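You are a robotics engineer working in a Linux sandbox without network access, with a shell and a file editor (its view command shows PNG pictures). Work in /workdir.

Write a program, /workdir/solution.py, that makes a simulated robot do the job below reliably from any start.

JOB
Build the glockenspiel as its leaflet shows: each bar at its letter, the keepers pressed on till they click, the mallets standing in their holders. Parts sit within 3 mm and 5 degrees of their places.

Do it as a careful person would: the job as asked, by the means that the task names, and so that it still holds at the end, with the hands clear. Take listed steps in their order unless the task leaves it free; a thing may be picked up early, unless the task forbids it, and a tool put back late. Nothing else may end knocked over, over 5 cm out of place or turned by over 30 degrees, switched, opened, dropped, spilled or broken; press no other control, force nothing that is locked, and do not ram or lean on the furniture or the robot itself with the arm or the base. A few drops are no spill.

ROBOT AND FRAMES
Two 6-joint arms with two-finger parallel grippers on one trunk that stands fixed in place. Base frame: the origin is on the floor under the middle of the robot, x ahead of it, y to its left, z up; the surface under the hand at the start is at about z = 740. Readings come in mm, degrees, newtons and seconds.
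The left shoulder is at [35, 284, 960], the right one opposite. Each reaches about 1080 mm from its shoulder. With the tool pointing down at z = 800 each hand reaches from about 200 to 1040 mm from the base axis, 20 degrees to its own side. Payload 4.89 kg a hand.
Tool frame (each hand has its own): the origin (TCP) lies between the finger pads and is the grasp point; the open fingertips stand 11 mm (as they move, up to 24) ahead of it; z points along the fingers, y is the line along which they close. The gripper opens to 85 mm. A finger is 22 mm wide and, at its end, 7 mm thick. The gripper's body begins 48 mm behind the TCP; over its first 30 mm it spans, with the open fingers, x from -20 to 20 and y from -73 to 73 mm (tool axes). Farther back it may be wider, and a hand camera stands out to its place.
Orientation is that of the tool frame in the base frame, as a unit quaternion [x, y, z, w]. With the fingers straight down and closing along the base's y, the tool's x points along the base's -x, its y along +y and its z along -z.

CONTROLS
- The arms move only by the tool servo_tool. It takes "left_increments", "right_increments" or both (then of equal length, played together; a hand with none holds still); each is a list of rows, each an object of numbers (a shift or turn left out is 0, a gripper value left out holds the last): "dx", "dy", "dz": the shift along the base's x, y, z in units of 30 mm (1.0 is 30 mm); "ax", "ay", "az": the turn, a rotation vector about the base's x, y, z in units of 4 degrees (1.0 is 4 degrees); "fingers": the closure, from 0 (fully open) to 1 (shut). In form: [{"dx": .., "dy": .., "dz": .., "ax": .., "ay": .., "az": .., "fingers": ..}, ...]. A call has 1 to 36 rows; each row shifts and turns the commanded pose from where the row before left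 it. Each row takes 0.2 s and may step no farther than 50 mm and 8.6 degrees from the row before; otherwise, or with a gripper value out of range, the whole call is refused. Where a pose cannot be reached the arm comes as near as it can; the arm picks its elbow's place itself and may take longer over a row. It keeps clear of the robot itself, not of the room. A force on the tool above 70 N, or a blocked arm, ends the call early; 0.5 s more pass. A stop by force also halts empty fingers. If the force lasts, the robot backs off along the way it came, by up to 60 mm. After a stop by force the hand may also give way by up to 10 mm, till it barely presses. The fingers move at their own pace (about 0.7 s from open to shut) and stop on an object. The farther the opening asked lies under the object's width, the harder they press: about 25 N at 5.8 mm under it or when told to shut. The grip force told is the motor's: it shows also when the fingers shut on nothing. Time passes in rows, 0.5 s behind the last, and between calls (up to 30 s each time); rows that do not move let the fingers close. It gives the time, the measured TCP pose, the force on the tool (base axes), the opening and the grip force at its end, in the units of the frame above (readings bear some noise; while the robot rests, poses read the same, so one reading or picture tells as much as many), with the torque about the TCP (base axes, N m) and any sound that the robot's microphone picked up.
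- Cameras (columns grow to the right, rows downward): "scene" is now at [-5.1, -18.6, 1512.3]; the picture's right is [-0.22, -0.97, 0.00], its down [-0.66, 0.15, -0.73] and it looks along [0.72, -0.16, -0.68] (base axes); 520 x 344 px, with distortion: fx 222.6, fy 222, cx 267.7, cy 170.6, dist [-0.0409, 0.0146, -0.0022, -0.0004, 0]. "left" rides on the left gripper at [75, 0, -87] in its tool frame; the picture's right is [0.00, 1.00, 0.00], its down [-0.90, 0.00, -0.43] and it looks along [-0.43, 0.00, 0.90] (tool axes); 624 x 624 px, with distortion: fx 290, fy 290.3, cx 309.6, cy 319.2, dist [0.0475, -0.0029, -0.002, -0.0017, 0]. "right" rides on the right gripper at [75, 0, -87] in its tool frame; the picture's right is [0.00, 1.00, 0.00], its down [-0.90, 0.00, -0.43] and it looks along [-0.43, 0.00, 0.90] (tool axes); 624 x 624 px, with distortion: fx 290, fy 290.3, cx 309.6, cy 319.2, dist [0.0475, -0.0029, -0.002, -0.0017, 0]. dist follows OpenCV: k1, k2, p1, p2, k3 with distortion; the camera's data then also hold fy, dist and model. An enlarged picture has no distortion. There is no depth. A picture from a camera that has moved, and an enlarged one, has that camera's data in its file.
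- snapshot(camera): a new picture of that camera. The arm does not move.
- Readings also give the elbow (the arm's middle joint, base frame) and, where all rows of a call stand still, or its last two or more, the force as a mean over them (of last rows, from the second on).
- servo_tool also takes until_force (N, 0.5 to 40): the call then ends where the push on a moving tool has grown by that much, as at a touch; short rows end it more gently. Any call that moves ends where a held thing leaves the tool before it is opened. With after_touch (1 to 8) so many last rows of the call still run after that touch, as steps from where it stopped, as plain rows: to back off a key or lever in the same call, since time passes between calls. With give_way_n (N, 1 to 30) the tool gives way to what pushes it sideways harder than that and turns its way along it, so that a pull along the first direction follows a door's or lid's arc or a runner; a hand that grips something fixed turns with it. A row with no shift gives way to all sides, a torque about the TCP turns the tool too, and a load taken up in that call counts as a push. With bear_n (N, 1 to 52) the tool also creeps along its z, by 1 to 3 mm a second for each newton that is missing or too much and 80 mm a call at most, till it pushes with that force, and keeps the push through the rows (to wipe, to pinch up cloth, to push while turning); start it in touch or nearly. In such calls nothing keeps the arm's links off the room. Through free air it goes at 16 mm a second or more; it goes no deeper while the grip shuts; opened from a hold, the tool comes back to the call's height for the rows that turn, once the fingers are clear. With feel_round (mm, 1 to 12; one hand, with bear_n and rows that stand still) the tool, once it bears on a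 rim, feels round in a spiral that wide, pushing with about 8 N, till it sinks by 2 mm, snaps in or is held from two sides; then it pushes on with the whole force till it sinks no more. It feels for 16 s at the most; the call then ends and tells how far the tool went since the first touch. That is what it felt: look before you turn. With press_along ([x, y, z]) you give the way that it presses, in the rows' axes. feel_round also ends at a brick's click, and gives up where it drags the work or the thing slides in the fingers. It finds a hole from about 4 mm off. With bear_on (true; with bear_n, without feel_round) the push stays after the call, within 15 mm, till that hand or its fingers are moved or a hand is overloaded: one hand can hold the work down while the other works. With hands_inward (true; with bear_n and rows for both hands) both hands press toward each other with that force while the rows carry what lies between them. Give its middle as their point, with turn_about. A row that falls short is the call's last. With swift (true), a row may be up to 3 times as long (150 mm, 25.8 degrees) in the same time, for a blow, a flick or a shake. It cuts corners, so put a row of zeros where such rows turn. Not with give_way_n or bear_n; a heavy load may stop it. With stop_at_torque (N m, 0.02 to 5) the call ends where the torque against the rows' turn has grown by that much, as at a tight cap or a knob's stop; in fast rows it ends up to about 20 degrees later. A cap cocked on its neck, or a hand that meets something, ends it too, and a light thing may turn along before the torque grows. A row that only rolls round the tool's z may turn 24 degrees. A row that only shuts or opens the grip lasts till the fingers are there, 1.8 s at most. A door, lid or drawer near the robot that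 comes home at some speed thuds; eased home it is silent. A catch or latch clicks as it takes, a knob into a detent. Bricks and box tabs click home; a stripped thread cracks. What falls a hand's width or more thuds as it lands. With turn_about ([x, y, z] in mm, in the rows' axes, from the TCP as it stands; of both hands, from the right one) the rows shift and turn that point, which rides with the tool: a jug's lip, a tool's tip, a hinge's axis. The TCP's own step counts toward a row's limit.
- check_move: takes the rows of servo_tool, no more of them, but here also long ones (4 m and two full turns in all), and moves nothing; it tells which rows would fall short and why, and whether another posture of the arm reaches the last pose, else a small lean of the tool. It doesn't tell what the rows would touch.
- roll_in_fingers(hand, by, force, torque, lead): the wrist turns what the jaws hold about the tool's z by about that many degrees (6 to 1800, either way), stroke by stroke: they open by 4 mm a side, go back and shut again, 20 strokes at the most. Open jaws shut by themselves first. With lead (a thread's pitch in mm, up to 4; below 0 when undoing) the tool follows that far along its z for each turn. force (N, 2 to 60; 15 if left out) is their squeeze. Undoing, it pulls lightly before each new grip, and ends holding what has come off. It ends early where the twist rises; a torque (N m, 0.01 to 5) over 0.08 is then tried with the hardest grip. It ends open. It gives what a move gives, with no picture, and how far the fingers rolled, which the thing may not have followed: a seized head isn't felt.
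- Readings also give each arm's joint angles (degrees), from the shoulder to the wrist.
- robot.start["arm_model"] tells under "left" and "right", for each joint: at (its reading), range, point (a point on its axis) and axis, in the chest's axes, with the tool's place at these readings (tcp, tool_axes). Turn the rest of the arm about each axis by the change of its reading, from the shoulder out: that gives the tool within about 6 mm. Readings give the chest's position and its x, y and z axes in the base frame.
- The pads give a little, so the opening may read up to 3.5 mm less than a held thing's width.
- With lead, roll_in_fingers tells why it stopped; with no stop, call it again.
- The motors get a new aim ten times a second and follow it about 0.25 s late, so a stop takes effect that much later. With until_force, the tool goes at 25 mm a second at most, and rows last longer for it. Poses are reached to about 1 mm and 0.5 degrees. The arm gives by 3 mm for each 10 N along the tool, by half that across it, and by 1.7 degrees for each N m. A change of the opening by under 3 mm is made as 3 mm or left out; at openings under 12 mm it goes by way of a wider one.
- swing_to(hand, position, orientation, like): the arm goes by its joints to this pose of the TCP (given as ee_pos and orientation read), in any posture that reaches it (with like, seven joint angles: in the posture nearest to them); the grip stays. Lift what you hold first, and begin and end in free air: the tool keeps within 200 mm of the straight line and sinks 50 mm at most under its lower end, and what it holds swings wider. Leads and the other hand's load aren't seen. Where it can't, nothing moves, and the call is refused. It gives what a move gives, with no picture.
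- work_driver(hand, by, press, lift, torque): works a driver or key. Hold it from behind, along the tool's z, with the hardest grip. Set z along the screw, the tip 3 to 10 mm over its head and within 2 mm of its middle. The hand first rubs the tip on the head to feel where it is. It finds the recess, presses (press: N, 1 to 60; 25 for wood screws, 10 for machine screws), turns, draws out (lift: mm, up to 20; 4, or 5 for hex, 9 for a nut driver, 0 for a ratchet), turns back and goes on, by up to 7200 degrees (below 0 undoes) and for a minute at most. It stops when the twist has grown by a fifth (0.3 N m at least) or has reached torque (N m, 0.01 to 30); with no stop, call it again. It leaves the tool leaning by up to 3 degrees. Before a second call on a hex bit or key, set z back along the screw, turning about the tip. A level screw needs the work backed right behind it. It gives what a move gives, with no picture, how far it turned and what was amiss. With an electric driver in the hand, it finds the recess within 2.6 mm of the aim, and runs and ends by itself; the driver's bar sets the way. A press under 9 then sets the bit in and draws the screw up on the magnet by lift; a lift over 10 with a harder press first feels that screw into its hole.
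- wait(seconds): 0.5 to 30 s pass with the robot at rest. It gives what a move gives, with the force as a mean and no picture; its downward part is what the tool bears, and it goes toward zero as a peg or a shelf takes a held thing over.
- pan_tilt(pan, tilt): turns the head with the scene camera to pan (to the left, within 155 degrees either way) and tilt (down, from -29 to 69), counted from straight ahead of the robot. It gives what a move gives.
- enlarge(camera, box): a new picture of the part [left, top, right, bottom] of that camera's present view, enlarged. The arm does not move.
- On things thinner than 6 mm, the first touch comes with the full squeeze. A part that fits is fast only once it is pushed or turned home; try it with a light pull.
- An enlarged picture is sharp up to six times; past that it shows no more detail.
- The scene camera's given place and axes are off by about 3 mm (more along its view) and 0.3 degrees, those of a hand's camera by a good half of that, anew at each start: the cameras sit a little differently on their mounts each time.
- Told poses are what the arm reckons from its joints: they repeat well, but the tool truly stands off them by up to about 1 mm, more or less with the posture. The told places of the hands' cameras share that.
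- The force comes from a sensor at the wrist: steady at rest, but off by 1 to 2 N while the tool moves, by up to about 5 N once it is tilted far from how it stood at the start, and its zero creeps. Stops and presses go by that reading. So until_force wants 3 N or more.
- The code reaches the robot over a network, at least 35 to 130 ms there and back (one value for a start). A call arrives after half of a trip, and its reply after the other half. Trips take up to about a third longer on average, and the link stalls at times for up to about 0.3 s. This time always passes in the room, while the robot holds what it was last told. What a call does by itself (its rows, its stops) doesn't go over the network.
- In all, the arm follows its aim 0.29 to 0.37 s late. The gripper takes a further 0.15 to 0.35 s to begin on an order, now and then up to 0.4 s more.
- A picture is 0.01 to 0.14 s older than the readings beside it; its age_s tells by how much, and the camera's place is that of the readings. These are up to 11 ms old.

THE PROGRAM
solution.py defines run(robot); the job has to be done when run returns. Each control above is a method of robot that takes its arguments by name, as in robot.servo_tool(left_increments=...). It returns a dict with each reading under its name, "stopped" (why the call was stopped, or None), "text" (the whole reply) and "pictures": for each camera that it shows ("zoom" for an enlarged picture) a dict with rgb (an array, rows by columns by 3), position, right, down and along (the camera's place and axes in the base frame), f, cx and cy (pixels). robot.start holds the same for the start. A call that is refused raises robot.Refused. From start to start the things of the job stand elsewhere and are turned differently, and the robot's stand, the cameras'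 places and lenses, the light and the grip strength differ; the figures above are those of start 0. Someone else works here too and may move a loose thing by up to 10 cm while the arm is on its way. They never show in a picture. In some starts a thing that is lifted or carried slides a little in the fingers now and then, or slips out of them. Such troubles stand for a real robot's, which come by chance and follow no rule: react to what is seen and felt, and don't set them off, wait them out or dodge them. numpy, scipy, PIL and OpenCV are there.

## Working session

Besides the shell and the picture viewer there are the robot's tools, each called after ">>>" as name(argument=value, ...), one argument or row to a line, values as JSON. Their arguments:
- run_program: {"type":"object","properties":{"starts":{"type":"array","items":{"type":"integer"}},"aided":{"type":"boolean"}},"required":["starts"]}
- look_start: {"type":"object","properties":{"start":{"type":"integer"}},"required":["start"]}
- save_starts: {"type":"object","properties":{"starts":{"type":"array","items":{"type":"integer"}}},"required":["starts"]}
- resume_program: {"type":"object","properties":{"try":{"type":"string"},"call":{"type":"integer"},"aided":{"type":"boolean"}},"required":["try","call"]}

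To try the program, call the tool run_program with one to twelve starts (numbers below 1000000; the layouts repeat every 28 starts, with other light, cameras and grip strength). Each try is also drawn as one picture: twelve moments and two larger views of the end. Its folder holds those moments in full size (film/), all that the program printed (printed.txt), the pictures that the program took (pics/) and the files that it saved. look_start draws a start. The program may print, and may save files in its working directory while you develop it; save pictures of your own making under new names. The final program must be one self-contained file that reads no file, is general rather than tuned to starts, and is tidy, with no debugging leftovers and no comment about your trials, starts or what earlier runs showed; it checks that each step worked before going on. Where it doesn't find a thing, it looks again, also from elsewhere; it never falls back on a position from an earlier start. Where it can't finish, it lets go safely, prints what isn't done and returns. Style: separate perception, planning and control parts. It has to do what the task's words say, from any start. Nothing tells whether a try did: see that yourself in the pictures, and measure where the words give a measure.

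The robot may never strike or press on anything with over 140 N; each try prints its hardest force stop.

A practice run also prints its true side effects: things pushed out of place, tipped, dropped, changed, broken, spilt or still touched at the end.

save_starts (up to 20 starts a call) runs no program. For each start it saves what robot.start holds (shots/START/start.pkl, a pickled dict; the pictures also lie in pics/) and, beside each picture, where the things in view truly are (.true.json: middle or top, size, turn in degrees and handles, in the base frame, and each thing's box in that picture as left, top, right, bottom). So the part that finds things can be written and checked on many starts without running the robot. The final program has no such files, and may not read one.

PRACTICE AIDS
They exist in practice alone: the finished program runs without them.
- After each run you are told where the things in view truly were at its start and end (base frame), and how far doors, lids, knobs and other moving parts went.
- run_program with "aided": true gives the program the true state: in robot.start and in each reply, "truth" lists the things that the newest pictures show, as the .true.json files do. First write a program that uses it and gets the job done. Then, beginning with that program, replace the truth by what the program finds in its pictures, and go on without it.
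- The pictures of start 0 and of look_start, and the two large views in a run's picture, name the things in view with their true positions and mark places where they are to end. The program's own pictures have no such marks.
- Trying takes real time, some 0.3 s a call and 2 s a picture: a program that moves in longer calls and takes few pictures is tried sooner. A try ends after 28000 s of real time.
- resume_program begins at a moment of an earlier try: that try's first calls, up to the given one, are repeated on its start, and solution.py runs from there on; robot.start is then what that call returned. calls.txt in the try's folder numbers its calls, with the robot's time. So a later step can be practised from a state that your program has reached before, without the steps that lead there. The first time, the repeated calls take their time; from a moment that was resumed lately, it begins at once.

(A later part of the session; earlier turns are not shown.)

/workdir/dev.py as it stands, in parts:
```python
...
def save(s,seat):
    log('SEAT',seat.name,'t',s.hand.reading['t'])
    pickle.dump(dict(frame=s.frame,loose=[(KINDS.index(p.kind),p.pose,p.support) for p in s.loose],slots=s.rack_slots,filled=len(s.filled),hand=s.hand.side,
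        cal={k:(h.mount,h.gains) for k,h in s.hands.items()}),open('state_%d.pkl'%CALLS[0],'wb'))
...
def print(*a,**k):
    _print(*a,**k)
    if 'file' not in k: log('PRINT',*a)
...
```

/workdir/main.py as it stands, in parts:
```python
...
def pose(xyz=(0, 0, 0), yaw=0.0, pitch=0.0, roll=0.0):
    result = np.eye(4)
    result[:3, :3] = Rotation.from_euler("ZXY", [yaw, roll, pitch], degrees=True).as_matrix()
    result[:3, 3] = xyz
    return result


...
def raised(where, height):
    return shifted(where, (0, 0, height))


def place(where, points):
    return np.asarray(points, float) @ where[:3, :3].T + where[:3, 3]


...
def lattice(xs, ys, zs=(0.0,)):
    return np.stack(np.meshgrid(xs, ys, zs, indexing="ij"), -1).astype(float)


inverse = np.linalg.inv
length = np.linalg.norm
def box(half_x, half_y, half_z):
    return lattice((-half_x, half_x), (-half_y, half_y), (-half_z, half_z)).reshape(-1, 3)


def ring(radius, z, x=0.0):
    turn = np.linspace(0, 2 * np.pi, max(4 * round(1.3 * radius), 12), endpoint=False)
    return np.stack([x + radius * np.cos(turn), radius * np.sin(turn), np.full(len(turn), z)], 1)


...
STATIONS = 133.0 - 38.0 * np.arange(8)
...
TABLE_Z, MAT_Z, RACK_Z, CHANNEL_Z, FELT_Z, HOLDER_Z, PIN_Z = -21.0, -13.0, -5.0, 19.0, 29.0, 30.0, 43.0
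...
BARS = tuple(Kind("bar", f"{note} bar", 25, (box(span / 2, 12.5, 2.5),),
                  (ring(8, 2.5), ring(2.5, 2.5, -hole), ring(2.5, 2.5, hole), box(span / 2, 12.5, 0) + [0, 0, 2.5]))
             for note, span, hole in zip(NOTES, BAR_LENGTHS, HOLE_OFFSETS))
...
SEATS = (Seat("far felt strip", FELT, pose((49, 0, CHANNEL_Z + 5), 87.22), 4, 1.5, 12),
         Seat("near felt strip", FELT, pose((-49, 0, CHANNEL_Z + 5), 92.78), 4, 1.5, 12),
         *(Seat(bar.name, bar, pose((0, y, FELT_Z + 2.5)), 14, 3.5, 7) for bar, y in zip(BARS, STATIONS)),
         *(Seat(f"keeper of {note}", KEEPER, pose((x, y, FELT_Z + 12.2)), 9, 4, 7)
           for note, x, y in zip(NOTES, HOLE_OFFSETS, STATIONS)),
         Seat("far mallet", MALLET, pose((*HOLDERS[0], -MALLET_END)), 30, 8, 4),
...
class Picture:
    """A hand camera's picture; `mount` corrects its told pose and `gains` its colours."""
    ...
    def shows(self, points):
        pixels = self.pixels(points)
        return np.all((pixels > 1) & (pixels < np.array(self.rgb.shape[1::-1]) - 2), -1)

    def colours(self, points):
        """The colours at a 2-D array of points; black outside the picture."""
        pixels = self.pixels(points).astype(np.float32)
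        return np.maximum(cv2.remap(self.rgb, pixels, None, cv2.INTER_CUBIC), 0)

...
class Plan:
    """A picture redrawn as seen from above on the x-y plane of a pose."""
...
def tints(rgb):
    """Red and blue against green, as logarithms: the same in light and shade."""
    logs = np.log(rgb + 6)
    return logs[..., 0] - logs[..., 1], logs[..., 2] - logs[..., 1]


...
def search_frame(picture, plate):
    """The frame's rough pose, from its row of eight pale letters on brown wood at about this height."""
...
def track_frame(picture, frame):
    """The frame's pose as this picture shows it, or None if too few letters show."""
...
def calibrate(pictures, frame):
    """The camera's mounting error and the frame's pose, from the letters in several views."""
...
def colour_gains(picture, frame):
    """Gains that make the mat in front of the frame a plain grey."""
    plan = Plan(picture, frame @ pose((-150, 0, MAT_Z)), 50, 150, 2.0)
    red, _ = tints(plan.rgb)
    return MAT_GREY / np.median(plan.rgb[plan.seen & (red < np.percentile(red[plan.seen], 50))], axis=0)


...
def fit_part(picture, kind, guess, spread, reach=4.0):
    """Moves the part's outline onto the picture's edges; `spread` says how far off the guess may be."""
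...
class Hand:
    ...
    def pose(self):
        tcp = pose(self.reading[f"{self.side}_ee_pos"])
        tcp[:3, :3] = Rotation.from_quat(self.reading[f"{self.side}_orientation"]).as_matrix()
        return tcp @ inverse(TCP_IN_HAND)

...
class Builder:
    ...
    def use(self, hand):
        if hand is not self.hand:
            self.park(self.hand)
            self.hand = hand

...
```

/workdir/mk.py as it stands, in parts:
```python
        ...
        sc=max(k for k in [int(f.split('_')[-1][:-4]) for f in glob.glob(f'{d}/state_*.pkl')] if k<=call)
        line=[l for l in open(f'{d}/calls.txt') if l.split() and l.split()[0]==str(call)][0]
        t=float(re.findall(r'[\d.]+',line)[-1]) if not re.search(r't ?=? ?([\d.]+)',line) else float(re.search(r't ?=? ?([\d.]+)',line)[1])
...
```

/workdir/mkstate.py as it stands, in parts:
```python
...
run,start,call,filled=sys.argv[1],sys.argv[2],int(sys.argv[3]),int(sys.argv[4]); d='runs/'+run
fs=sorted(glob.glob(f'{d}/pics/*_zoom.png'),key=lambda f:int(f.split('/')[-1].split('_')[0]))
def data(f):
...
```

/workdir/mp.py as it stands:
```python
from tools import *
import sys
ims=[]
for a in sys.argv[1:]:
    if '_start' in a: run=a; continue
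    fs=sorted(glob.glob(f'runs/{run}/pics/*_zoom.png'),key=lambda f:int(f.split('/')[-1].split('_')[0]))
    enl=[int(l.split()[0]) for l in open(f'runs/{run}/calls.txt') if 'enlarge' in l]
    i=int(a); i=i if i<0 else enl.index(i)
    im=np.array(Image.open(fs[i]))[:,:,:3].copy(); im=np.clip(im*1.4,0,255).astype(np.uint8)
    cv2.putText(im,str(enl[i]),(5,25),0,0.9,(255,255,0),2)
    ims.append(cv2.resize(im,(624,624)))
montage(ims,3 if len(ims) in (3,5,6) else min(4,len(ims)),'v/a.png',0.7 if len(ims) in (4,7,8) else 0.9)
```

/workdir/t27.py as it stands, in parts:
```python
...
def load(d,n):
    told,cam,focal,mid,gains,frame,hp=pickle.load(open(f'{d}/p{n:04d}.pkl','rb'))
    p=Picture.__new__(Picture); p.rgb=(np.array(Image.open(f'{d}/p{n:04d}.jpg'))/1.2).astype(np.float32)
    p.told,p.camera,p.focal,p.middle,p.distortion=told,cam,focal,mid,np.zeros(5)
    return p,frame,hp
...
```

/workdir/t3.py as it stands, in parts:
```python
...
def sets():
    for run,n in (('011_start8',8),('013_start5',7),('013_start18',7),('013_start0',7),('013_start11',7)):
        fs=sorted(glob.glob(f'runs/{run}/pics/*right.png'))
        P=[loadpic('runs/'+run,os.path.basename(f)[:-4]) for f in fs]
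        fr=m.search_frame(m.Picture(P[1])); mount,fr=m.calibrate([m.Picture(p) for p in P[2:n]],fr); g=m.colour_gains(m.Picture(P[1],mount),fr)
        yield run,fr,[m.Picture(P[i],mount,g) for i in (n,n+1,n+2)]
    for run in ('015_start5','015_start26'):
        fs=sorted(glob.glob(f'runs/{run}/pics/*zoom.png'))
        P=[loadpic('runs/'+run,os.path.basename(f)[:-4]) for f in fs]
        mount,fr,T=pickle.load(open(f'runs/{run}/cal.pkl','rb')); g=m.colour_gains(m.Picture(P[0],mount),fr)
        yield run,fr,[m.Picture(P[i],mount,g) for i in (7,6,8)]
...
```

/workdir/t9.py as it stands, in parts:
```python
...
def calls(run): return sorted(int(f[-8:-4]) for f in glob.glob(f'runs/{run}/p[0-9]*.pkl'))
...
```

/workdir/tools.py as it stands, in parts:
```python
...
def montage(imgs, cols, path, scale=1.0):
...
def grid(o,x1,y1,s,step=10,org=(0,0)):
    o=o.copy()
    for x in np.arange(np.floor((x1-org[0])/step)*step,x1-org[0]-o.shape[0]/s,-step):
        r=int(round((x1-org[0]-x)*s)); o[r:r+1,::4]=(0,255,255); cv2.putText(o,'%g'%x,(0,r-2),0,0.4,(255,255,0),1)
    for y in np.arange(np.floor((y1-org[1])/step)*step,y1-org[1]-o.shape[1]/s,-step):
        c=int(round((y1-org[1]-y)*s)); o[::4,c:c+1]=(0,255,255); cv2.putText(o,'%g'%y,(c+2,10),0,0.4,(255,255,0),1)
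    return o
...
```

View /workdir/v/a.png

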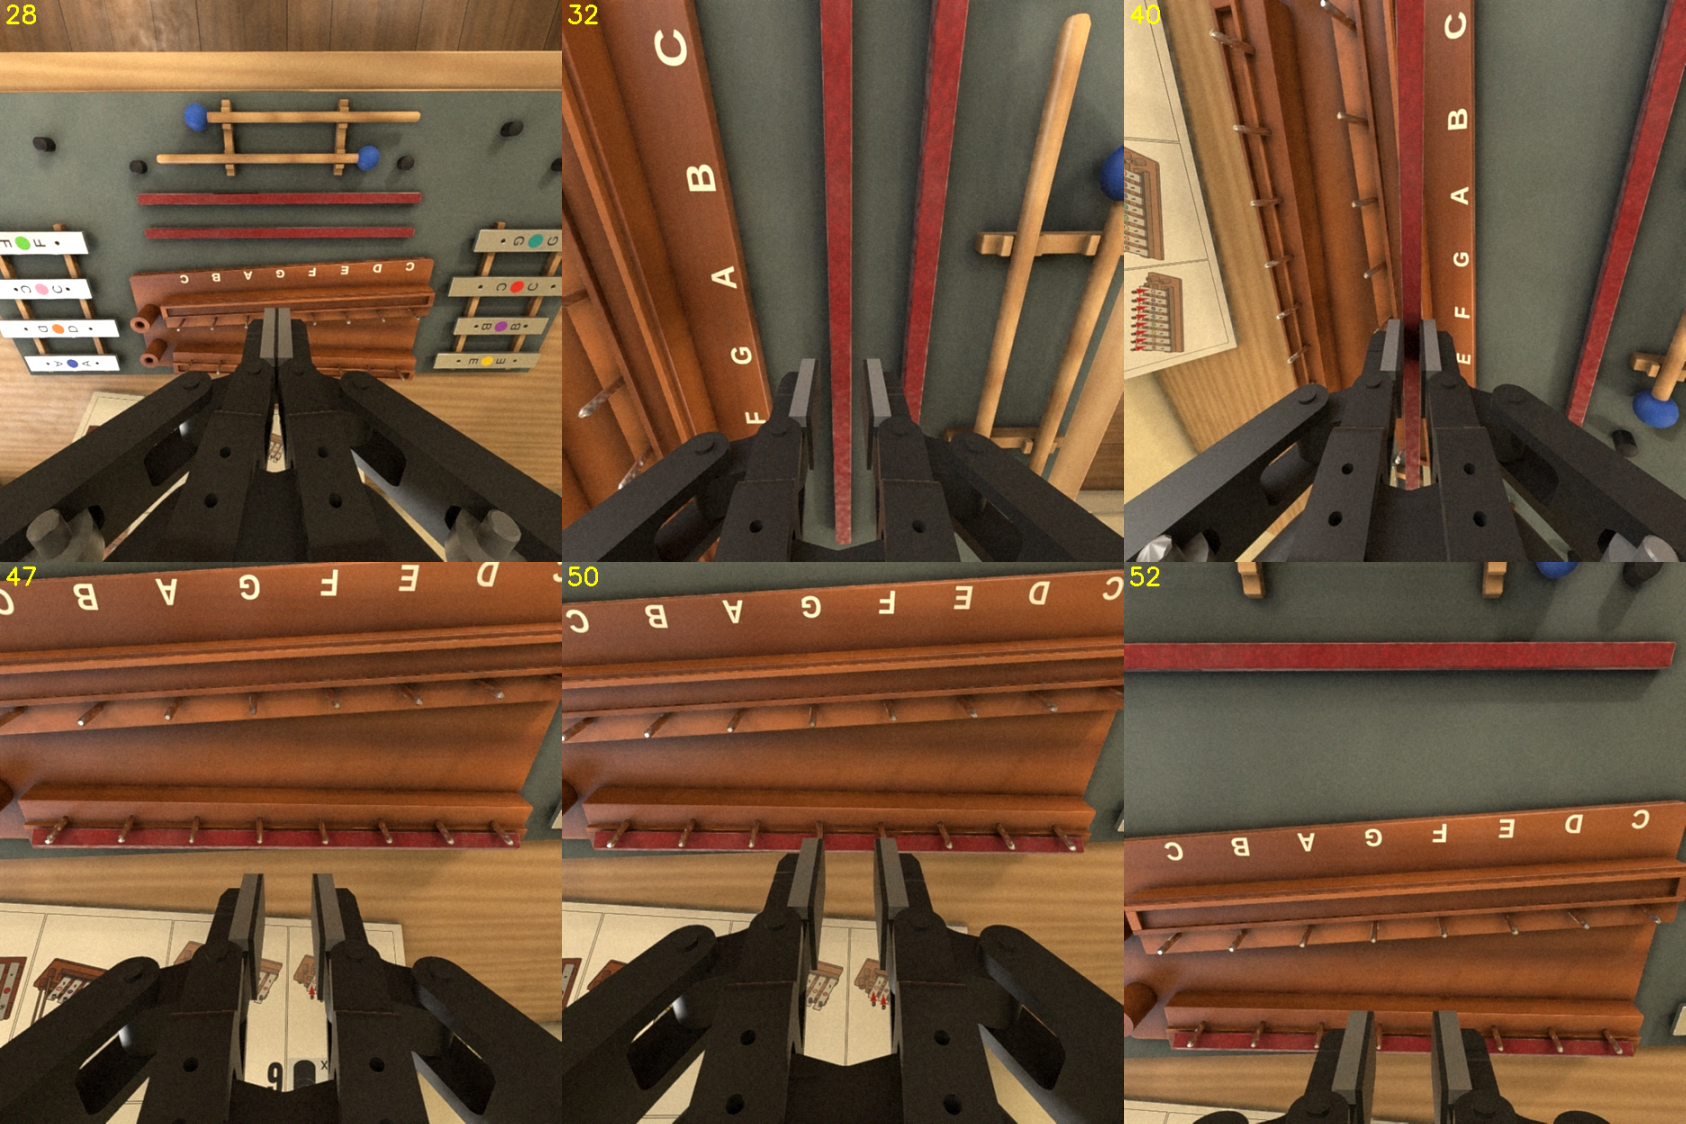

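```bash
cd /workdir && cat > cl.py <<'EOF'
# helpers for clean runs: frame/calibration and pictures by call number
import glob,json,pickle,sys,os,numpy as np
from PIL import Image
from main import *
np.set_printoptions(precision=2,suppress=True,linewidth=170)
class Run:
    def __init__(s,run):
        s.d=d='runs/'+run
        s.fs=sorted(glob.glob(f'{d}/pics/*_zoom.png'),key=lambda f:int(f.split('/')[-1].split('_')[0]))
        s.enl=[int(l.split()[0]) for l in open(f'{d}/calls.txt') if 'enlarge' in l]
        if os.path.exists(d+'/cal.pkl'): s.frame,s.cal=pickle.load(open(d+'/cal.pkl','rb')); return
        ds=[s.data(f) for f in s.fs[:11]]
        frame=search_frame(Picture(ds[0]),761); s.cal={}
        for side,k in (('left',1),('right',6)):
            mount,frame=calibrate([Picture(x) for x in ds[k:k+5]],frame); s.cal[side]=(mount,colour_gains(Picture(ds[k]),frame))
        s.frame=frame; pickle.dump((frame,s.cal),open(d+'/cal.pkl','wb'))
    def data(s,f):
        j=json.load(open(f[:-4]+'.json')); j['rgb']=np.array(Image.open(f))[:,:,:3]; return j
    def meta(s,call): return json.load(open(s.fs[s.enl.index(call)][:-4]+'.json'))
    def pic(s,call,side=None):
        j=s.data(s.fs[s.enl.index(call)])
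        return Picture(j,*s.cal[side or s.side(call)])
    def side(s,call):
        j=s.meta(call); return j.get('camera') or j.get('of') or 'right'
EOF
python3 -c "
from cl import *
r=Run('073_start126'); print(r.meta(47), r.frame[:3,3])"; ls runs/073_start126 | head -20; ls runs/073_start126/pics | sed -n 1,12p
```

```text
{'position': [853.2, -112.3, 971.5], 'right': [-0.0084, 0.9976, 0.07], 'down': [0.8013, -0.0352, 0.5973], 'along': [0.5982, 0.0611, -0.7989], 'f': 405.9, 'cx': 323.2, 'cy': 316.0, 'age_s': 0.062} [941.07 -97.71 760.52]
cal.pkl
calls.txt
film
film.png
pics
printed.txt
solution.py
000_left.json
000_left.png
000_right.json
000_right.png
000_scene.json
000_scene.png
005_zoom.json
005_zoom.png
009_zoom.json
009_zoom.png
011_zoom.json
011_zoom.png
```

```bash
cd /workdir && cat > t33.py <<'EOF'
from cl import *
def ends(p,where):
    out=[]
    for sgn in (1,-1):
        al=np.arange(140,162,0.25)
        pts=place(where,lattice(al*sgn,np.linspace(-2,2,9),(5,))[:,:,0])
        if not p.shows(pts).all(): out.append((np.nan,0,0)); continue
        v=np.median(np.add(*tints(p.colours(pts))),axis=1)
        a,b=np.median(v[:24]),np.median(v[-20:])
        k=np.flatnonzero(v>(a+b)/2).max() if a>b else 0
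        out.append((al[k],a,b))
    return out
runs=sys.argv[1:]
for run in runs:
    r=Run(run); done=0; rows=[]
    for i,c in enumerate(r.enl):
        if c<40 or c>140 or r.enl[i-1]!=c-1: continue
        j=r.meta(c); loc=place(inverse(r.frame),j['position'])
        if abs(loc[1])>25 or not 190<loc[2]<240 or abs(j['right'][1])<0.95: continue
        best=None
        for side in ('right','left'):
            fr=track_frame(r.pic(c-1,side),r.frame)
            if fr is None: continue
            p=r.pic(c,side)
            for k in (1,0):
                w=fr@SEATS[k].pose
                body=np.median(np.add(*tints(Plan(p,w@pose((0,0,5)),146,2,0.25).rgb)))
                if body>0.5:
                    e=ends(p,w); print(run,c,side,k,'body %.2f'%body,' '.join('%.1f (%.2f %.2f)'%x for x in e)); break
            break
EOF
python3 t33.py $(cd runs; ls -d 073_*) 061_start118 2>&1 | head -50
```

```text
073_start124 50 right 0 body 0.79 149.5 (0.60 -0.11) 151.0 (0.68 0.05)
073_start124 71 right 1 body 0.92 149.2 (0.82 -0.11) 150.5 (0.85 -0.06)
073_start125 49 right 0 body 0.73 150.5 (0.37 -0.06) 153.0 (0.21 0.01)
073_start125 67 right 1 body 0.91 149.5 (0.77 0.01) nan (0.00 0.00)
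073_start126 47 right 0 body 0.86 152.0 (0.63 -0.04) 152.8 (0.37 0.04)
073_start126 50 right 0 body 0.85 152.5 (0.19 -0.04) 153.2 (0.22 0.03)
073_start127 51 right 0 body 0.79 149.5 (0.61 -0.06) 152.0 (0.59 0.04)
073_start127 70 right 1 body 0.91 149.5 (0.80 -0.00) 150.0 (0.83 0.08)
073_start128 47 right 0 body 0.75 150.2 (0.46 -0.03) 152.8 (0.35 0.04)
073_start128 66 right 1 body 0.90 149.5 (0.80 0.04) 150.2 (0.85 -0.03)
073_start129 45 right 0 body 0.74 150.2 (0.33 -0.06) 152.8 (0.26 0.02)
073_start129 70 right 1 body 0.90 150.0 (0.80 0.04) nan (0.00 0.00)
073_start130 47 right 0 body 0.79 149.2 (0.53 -0.07) 150.5 (0.68 0.02)
073_start130 72 right 1 body 0.87 150.2 (0.77 -0.03) 149.0 (0.82 0.09)
073_start131 48 right 0 body 0.88 150.0 (0.70 -0.03) 149.2 (0.78 0.27)
073_start131 66 right 1 body 0.94 149.2 (0.86 -0.02) 150.5 (0.87 -0.04)
073_start132 49 right 0 body 0.83 150.8 (0.73 -0.03) 149.2 (0.73 0.24)
073_start132 70 right 1 body 0.92 148.8 (0.80 -0.10) 154.8 (0.82 -0.03)
073_start132 73 right 1 body 0.92 148.8 (0.84 -0.10) 155.0 (0.80 -0.00)
073_start132 95 right 1 body 0.92 149.2 (0.81 -0.09) 150.8 (0.83 -0.04)
073_start133 53 right 0 body 0.75 151.0 (0.45 -0.09) 151.0 (0.63 0.01)
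073_start133 75 right 1 body 0.89 149.2 (0.78 -0.04) 150.2 (0.84 0.04)
073_start134 47 right 0 body 0.82 149.0 (0.71 -0.05) 150.0 (0.74 0.31)
073_start134 77 right 1 body 0.90 150.2 (0.81 -0.15) 149.5 (0.83 0.10)
Traceback (most recent call last):
  File "/workdir/t33.py", line 15, in <module>
    r=Run(run); done=0; rows=[]
  File "/workdir/cl.py", line 15, in __init__
    mount,frame=calibrate([Picture(x) for x in ds[k:k+5]],frame); s.cal[side]=(mount,colour_gains(Picture(ds[k]),frame))
                ~~~~~~~~~^^^^^^^^^^^^^^^^^^^^^^^^^^^^^^^^^^^^^^^
  File "/workdir/main.py", line 417, in calibrate
    if len(letters := read_letters(picture, frame)) >= 3]
                      ~~~~~~~~~~~~^^^^^^^^^^^^^^^^
  File "/workdir/main.py", line 367, in read_letters
    middle = place(frame, letter)
  File "/workdir/main.py", line 70, in place
    return np.asarray(points, float) @ where[:3, :3].T + where[:3, 3]
                                       ~~~~~^^^^^^^^
TypeError: 'NoneType' object is not subscriptable
```

```bash
cd /workdir && cat > t34.py <<'EOF'
from cl import *
from tools import montage
ims=[]
for run,c,k in (('073_start126',47,0),('073_start126',50,0),('073_start128',47,0),('073_start132',49,0),('073_start132',70,1),('073_start132',95,1)):
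    r=Run(run); fr=track_frame(r.pic(c-1,'right'),r.frame); p=r.pic(c,'right'); w=fr@SEATS[k].pose
    print(run,c,[round(float(np.median(np.add(*tints(Plan(p,w@pose((a,0,5)),h,2,0.25).rgb)))),2) for a,h in ((0,146),(-151.5,.25),(151.5,.25))],place(inverse(fr),p.eye),(inverse(r.frame)@fr)[:3,3])
    row=[]
    for s in (-1,1):
        im=np.clip(Plan(p,w@pose((150*s,0,5)),15,12,0.1).rgb*1.6,0,255).astype(np.uint8).copy()
        cv2.rectangle(im,(70,150 if s<0 else 0),(170,300 if s<0 else 150),(0,255,0),1); row.append(im)
    ims.append(np.vstack(row))
montage(ims,6,'v/a.png',1)
EOF
python3 t34.py
```

```text
073_start126 47 [0.86, 0.65, 0.57] [-86.04 -14.4  211.47] [ 0.15  0.2  -0.02]
073_start126 50 [0.85, 0.74, 0.4] [-99.46 -10.27 213.97] [-0.11  0.07 -0.15]
073_start128 47 [0.75, 0.35, 0.04] [-85.64 -15.44 210.31] [ 0.09  0.16 -0.09]
073_start132 49 [0.83, 0.27, 0.18] [-63.45  -3.78 216.43] [ 0.11 -0.18 -0.02]
073_start132 70 [0.92, 0.82, 0.12] [-63.59  -4.43 217.93] [ 0.06 -0.13 -0.02]
073_start132 95 [0.92, 0.28, 0.15] [-63.78  -4.31 217.37] [ 0.14 -0.05 -0.37]
```

View /workdir/v/a.png

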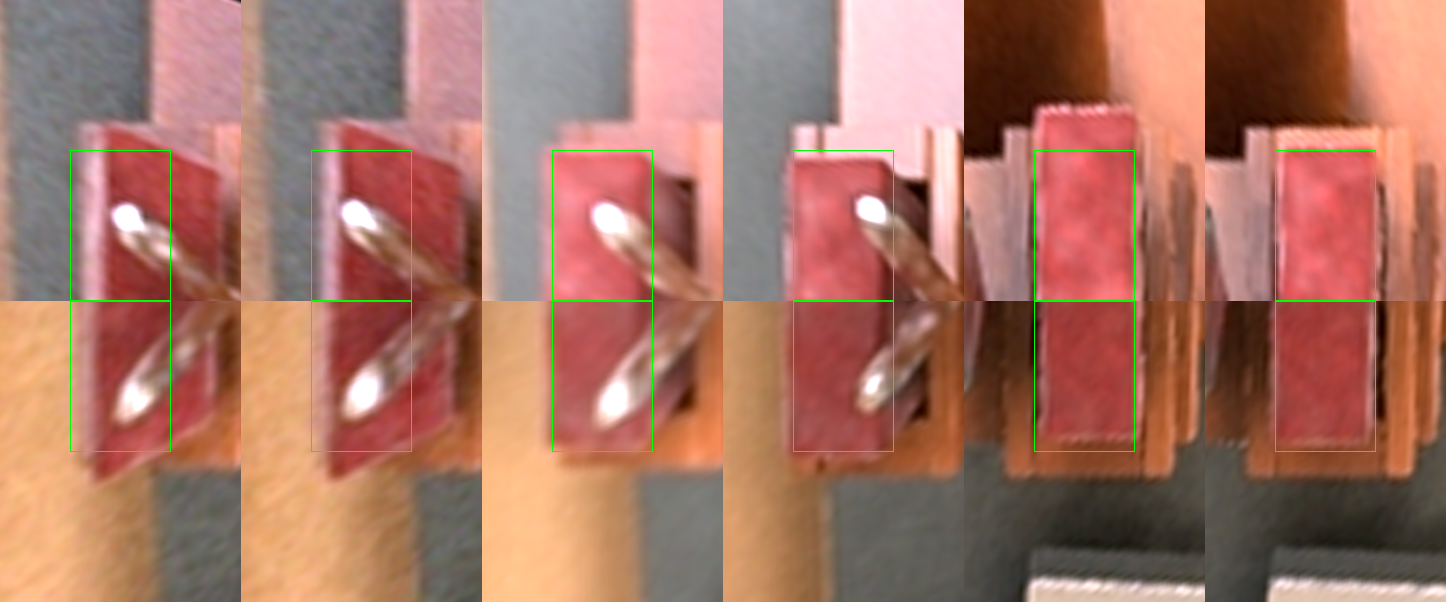

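```bash
cd /workdir && grep enlarge runs/073_start127/calls.txt | tail -42 | awk '{printf "%s ",$1}'; echo; grep enlarge runs/073_start130/calls.txt | tail -92 | awk '{printf "%s ",$1}'; python3 mp.py 073_start127 -33 -32 -31 -3 -2 -1
```

```text
128 130 132 138 139 146 147 149 152 163 165 167 171 173 175 177 179 181 183 185 187 189 191 193 195 197 199 201 203 205 207 209 211 213 215 217 219 221 223 225 227 229 
247 249 252 259 265 268 275 276 282 283 285 287 289 291 293 295 297 299 301 303 305 307 309 311 313 316 318 320 323 325 327 329 331 333 335 337 339 341 343 345 347 349 351 353 355 357 359 362 364 366 369 371 373 375 377 379 381 383 385 387 389 391 393 395 397 399 402 404 406 409 411 413 415 417 419 421 423 425 427 429 431 433 435 437 439 441 443 445 447 450 452 454 
```

View /workdir/v/a.png

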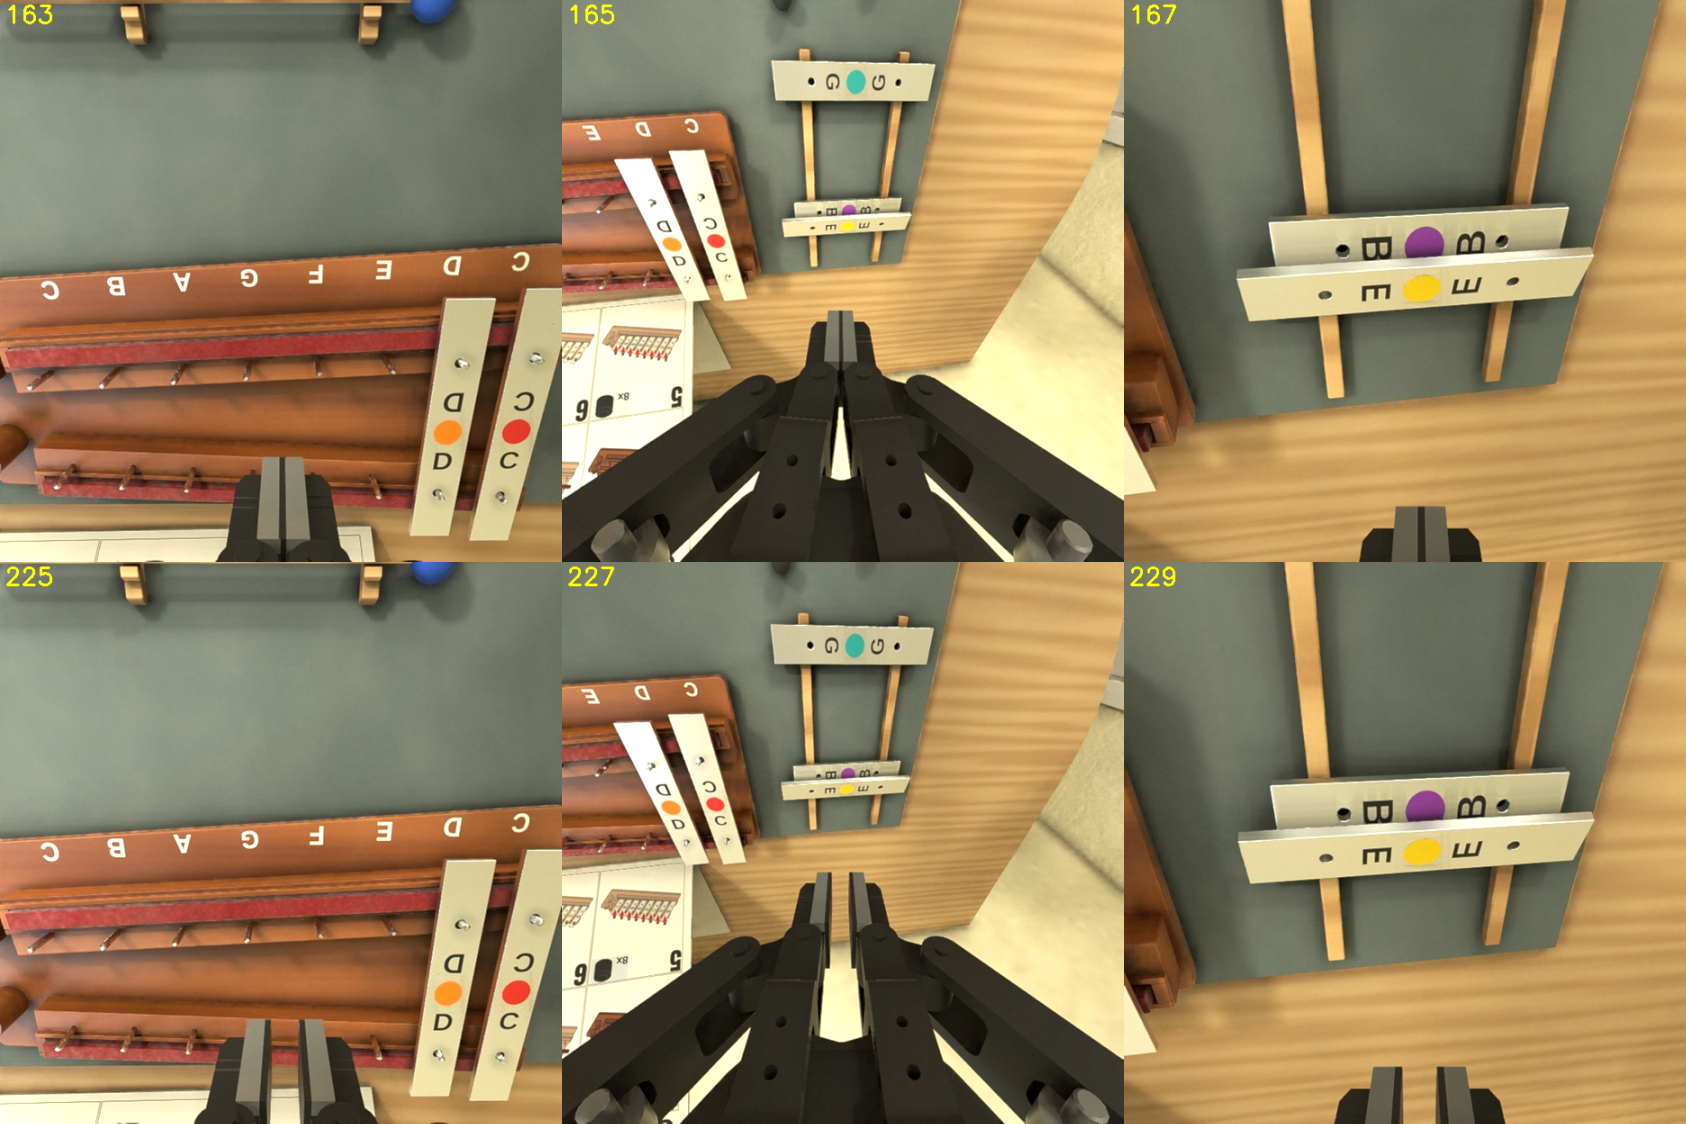

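```bash
cd /workdir && python3 mp.py 073_start130 285 287 289 291 293 295
```

```text
(no output)
```

View /workdir/v/a.png

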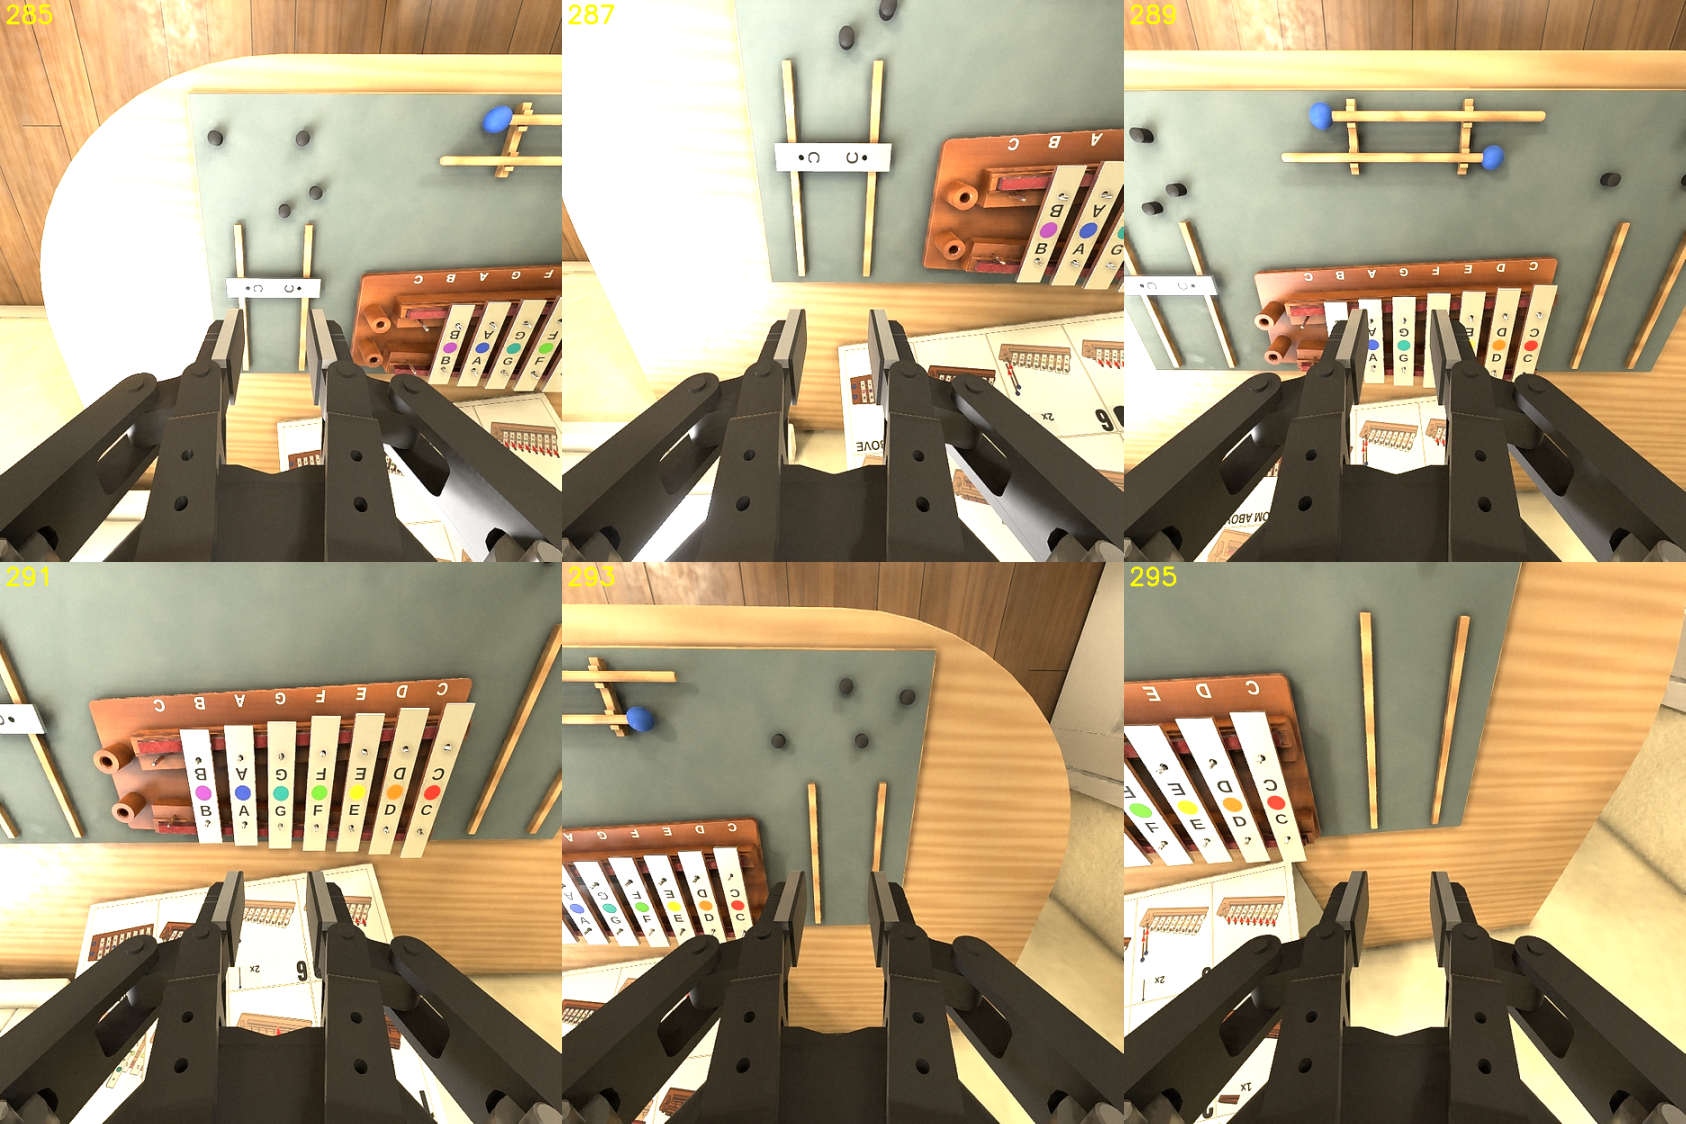

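```bash
cd /workdir && cat > t35.py <<'EOF'
from cl import *
from tools import montage
r=Run('073_start130'); print(r.cal['right'][1],r.frame[:3,3])
w=pose((879,-501,r.frame[2,3]+RACK_Z+5),90)
ims=[]
for c in r.enl:
    j=r.meta(c)
    p=r.pic(c,'right')
    if not p.shows(place(w,box(60,13,0))).all() or length(p.eye-w[:3,3])>420: continue
    pl=Plan(p,w,70,25,0.4); raw=pl.rgb/r.cal['right'][1]
    dot=np.median(raw[165:185,53:73].reshape(-1,3),axis=0); body=np.median(raw[50:70,53:73].reshape(-1,3),axis=0)
    if body[1]<100: continue
    if len(ims)<8: print(c,dot,body,np.array(tints(dot*r.cal['right'][1])),np.array(tints(body*r.cal['right'][1]))); ims.append(np.clip(raw,0,255).astype(np.uint8))
montage(ims,8,'v/a.png',1)
EOF
python3 t35.py
```

```text
[0.77 0.76 0.89] [ 940.28 -197.02  760.49]
108 [254.8  214.8  233.02] [254.98 254.98 255.  ] [0.18 0.23] [0.01 0.15]
110 [254.87 184.92 204.52] [254.75 252.79 239.49] [0.32 0.25] [0.02 0.1 ]
173 [254.89 194.86 214.47] [254.91 254.92 254.88] [0.27 0.25] [0.01 0.15]
223 [255.   225.98 246.25] [255. 255. 255.] [0.13 0.24] [0.01 0.15]
225 [254.7  200.03 220.34] [254.91 254.81 254.88] [0.25 0.25] [0.01 0.15]
285 [254.26 216.62 235.71] [254.82 254.91 254.87] [0.17 0.24] [0.01 0.15]
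287 [254.67 208.9  229.97] [254.85 254.81 254.91] [0.21 0.25] [0.01 0.15]
297 [254.38 193.62 210.26] [254.32 254.31 252.29] [0.28 0.23] [0.01 0.15]
```

View /workdir/v/a.png

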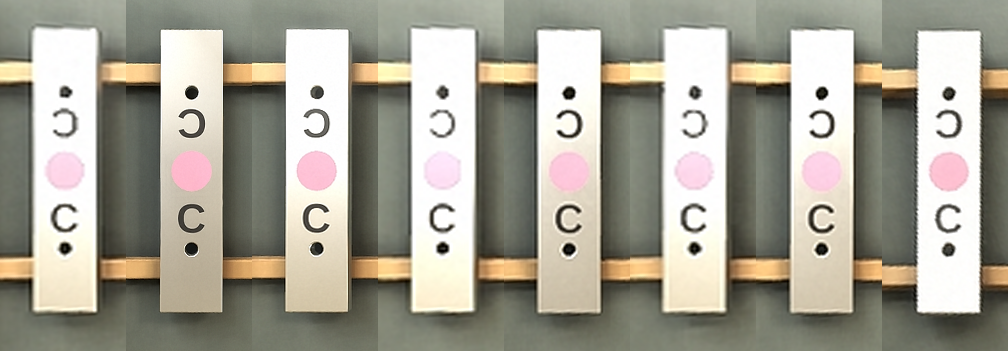

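```bash
cd /workdir && nproc && cat > t36.py <<'EOF'
from cl import *
from multiprocessing import Pool
RACK=[(-62,270.5),(-5,-303.5),(52,270.5),(-119,-303.5),(-119,270.5),(52,-303.5),(-5,270.5),(-62,-303.5)]
def job(run):
    try: r=Run(run)
    except Exception as e: return []
    out=[]
    for c in r.enl[11:]:
        if c>330: break
        j=r.meta(c); side='left' if j['position'][1]-r.frame[1,3]>150 else 'right'
        p=r.pic(c,side); g=r.cal[side][1]
        for k in range(8):
            for where,xyz in (('rack',(*RACK[k],RACK_Z+5)),('seat',(0,STATIONS[k],FELT_Z+5))):
                w=r.frame@pose(xyz,90 if where=='rack' else 0)
                if not p.shows(place(w,box(50,13,0))).all() or not 150<length(p.eye-w[:3,3])<420: continue
                part=fit_part(p,BARS[k],raised(w,-2.5),(2,2,1,1,1,1),3)
                if part.support<0.6: continue
                col=np.median(p.colours(place(part.pose,ring(4,2.5))[None])[0],axis=0)
                out.append((run,c,k,where,col/g,g,part.support))
    return out
if __name__=='__main__':
    runs=[os.path.basename(d) for d in sorted(glob.glob('runs/073_*')+glob.glob('runs/061_*'))]
    with Pool(4) as P: res=sum(P.map(job,runs),[])
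    pickle.dump(res,open('dots.pkl','wb')); print(len(res))
EOF
OMP_NUM_THREADS=1 python3 t36.py 2>&1 | tail -3; cat > t37.py <<'EOF'
from cl import *
import matplotlib; matplotlib.use('Agg'); import matplotlib.pyplot as plt
res=pickle.load(open('dots.pkl','rb'))
fig,ax=plt.subplots(1,2,figsize=(15,7))
cols=['red','orange','gold','green','teal','blue','purple','hotpink']
for k in range(8):
    a=[x for x in res if x[2]==k]; raw=np.array([x[4] for x in a]); c=np.array([x[4]*x[5] for x in a]); clip=raw.max(1)>248
    hsv=cv2.cvtColor(np.float32([c]),cv2.COLOR_RGB2HSV)[0]; t=tints(c); h=(hsv[:,0]+15)%360-15
    for m,mk in ((~clip,'.'),(clip,'x')):
        ax[0].plot(h[m],hsv[m,1],mk,color=cols[k],ms=4); ax[1].plot(t[0][m],t[1][m],mk,color=cols[k],ms=4)
ax[0].grid(); ax[1].grid(); plt.tight_layout(); plt.savefig('v/a.png',dpi=85)
EOF
python3 t37.py
```

```text
2
1949Traceback (most recent call last):
  File "/workdir/t37.py", line 2, in <module>
    import matplotlib; matplotlib.use('Agg'); import matplotlib.pyplot as plt
    ^^^^^^^^^^^^^^^^^
ModuleNotFoundError: No module named 'matplotlib'
```

View /workdir/v/a.png

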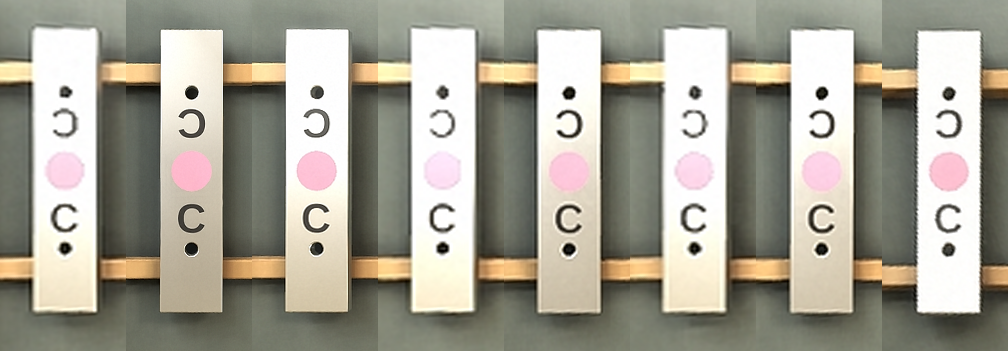

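```bash
cd /workdir && cat > t37.py <<'EOF'
from cl import *
res=pickle.load(open('dots.pkl','rb'))
im=np.full((600,1500,3),255,np.uint8)
cols=[(255,0,0),(255,140,0),(200,180,0),(0,170,0),(0,150,150),(0,0,255),(130,0,160),(255,90,180)]
for x in range(0,361,30): cv2.line(im,(30+2*x,0),(30+2*x,600),(225,)*3); cv2.putText(im,str(x),(20+2*x,595),0,0.4,(0,0,0))
for v in np.arange(-1.5,1.6,0.5):
    cv2.line(im,(int(1150+200*v),0),(int(1150+200*v),600),(225,)*3); cv2.line(im,(800,int(220-200*v)),(1500,int(220-200*v)),(225,)*3)
cv2.circle(im,(1150,220),4,(0,0,0))
for run,c,k,w,raw,g,s in res:
    col=raw*g; h,sat,_=cv2.cvtColor(np.float32([[col]]),cv2.COLOR_RGB2HSV)[0,0]; h=(h+12)%360-12; t=tints(col)
    for q in ((30+2*h,580-560*sat),(1150+200*t[0],220-200*t[1])):
        q=tuple(int(v) for v in q)
        cv2.drawMarker(im,q,cols[k],cv2.MARKER_TILTED_CROSS,7) if raw.max()>248 else cv2.circle(im,q,1,cols[k],-1)
Image.fromarray(im).save('v/a.png')
for k in range(8):
    a=np.array([x[4]*x[5] for x in res if x[2]==k and x[4].max()<248]); print(k,len(a),sum(x[2]==k and x[4].max()>=248 for x in res),np.median(a,0),np.percentile(a.max(1),(2,98)))
EOF
python3 t37.py
```

```text
0 310 0 [188.6   44.75  36.26] [140.09 266.88]
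1 270 7 [210.84 101.33  29.29] [149.88 275.6 ]
2 243 3 [204.19 160.71  25.  ] [146.67 273.35]
3 240 1 [ 86.69 149.47  47.35] [120.59 222.82]
4 295 0 [ 46.69 127.23 128.11] [105.94 177.75]
5 194 0 [ 59.56  75.35 176.59] [141.19 234.18]
6 201 0 [141.73  61.97 152.17] [108.31 206.9 ]
7 142 43 [257.83 145.46 190.78] [195.7  312.84]
```

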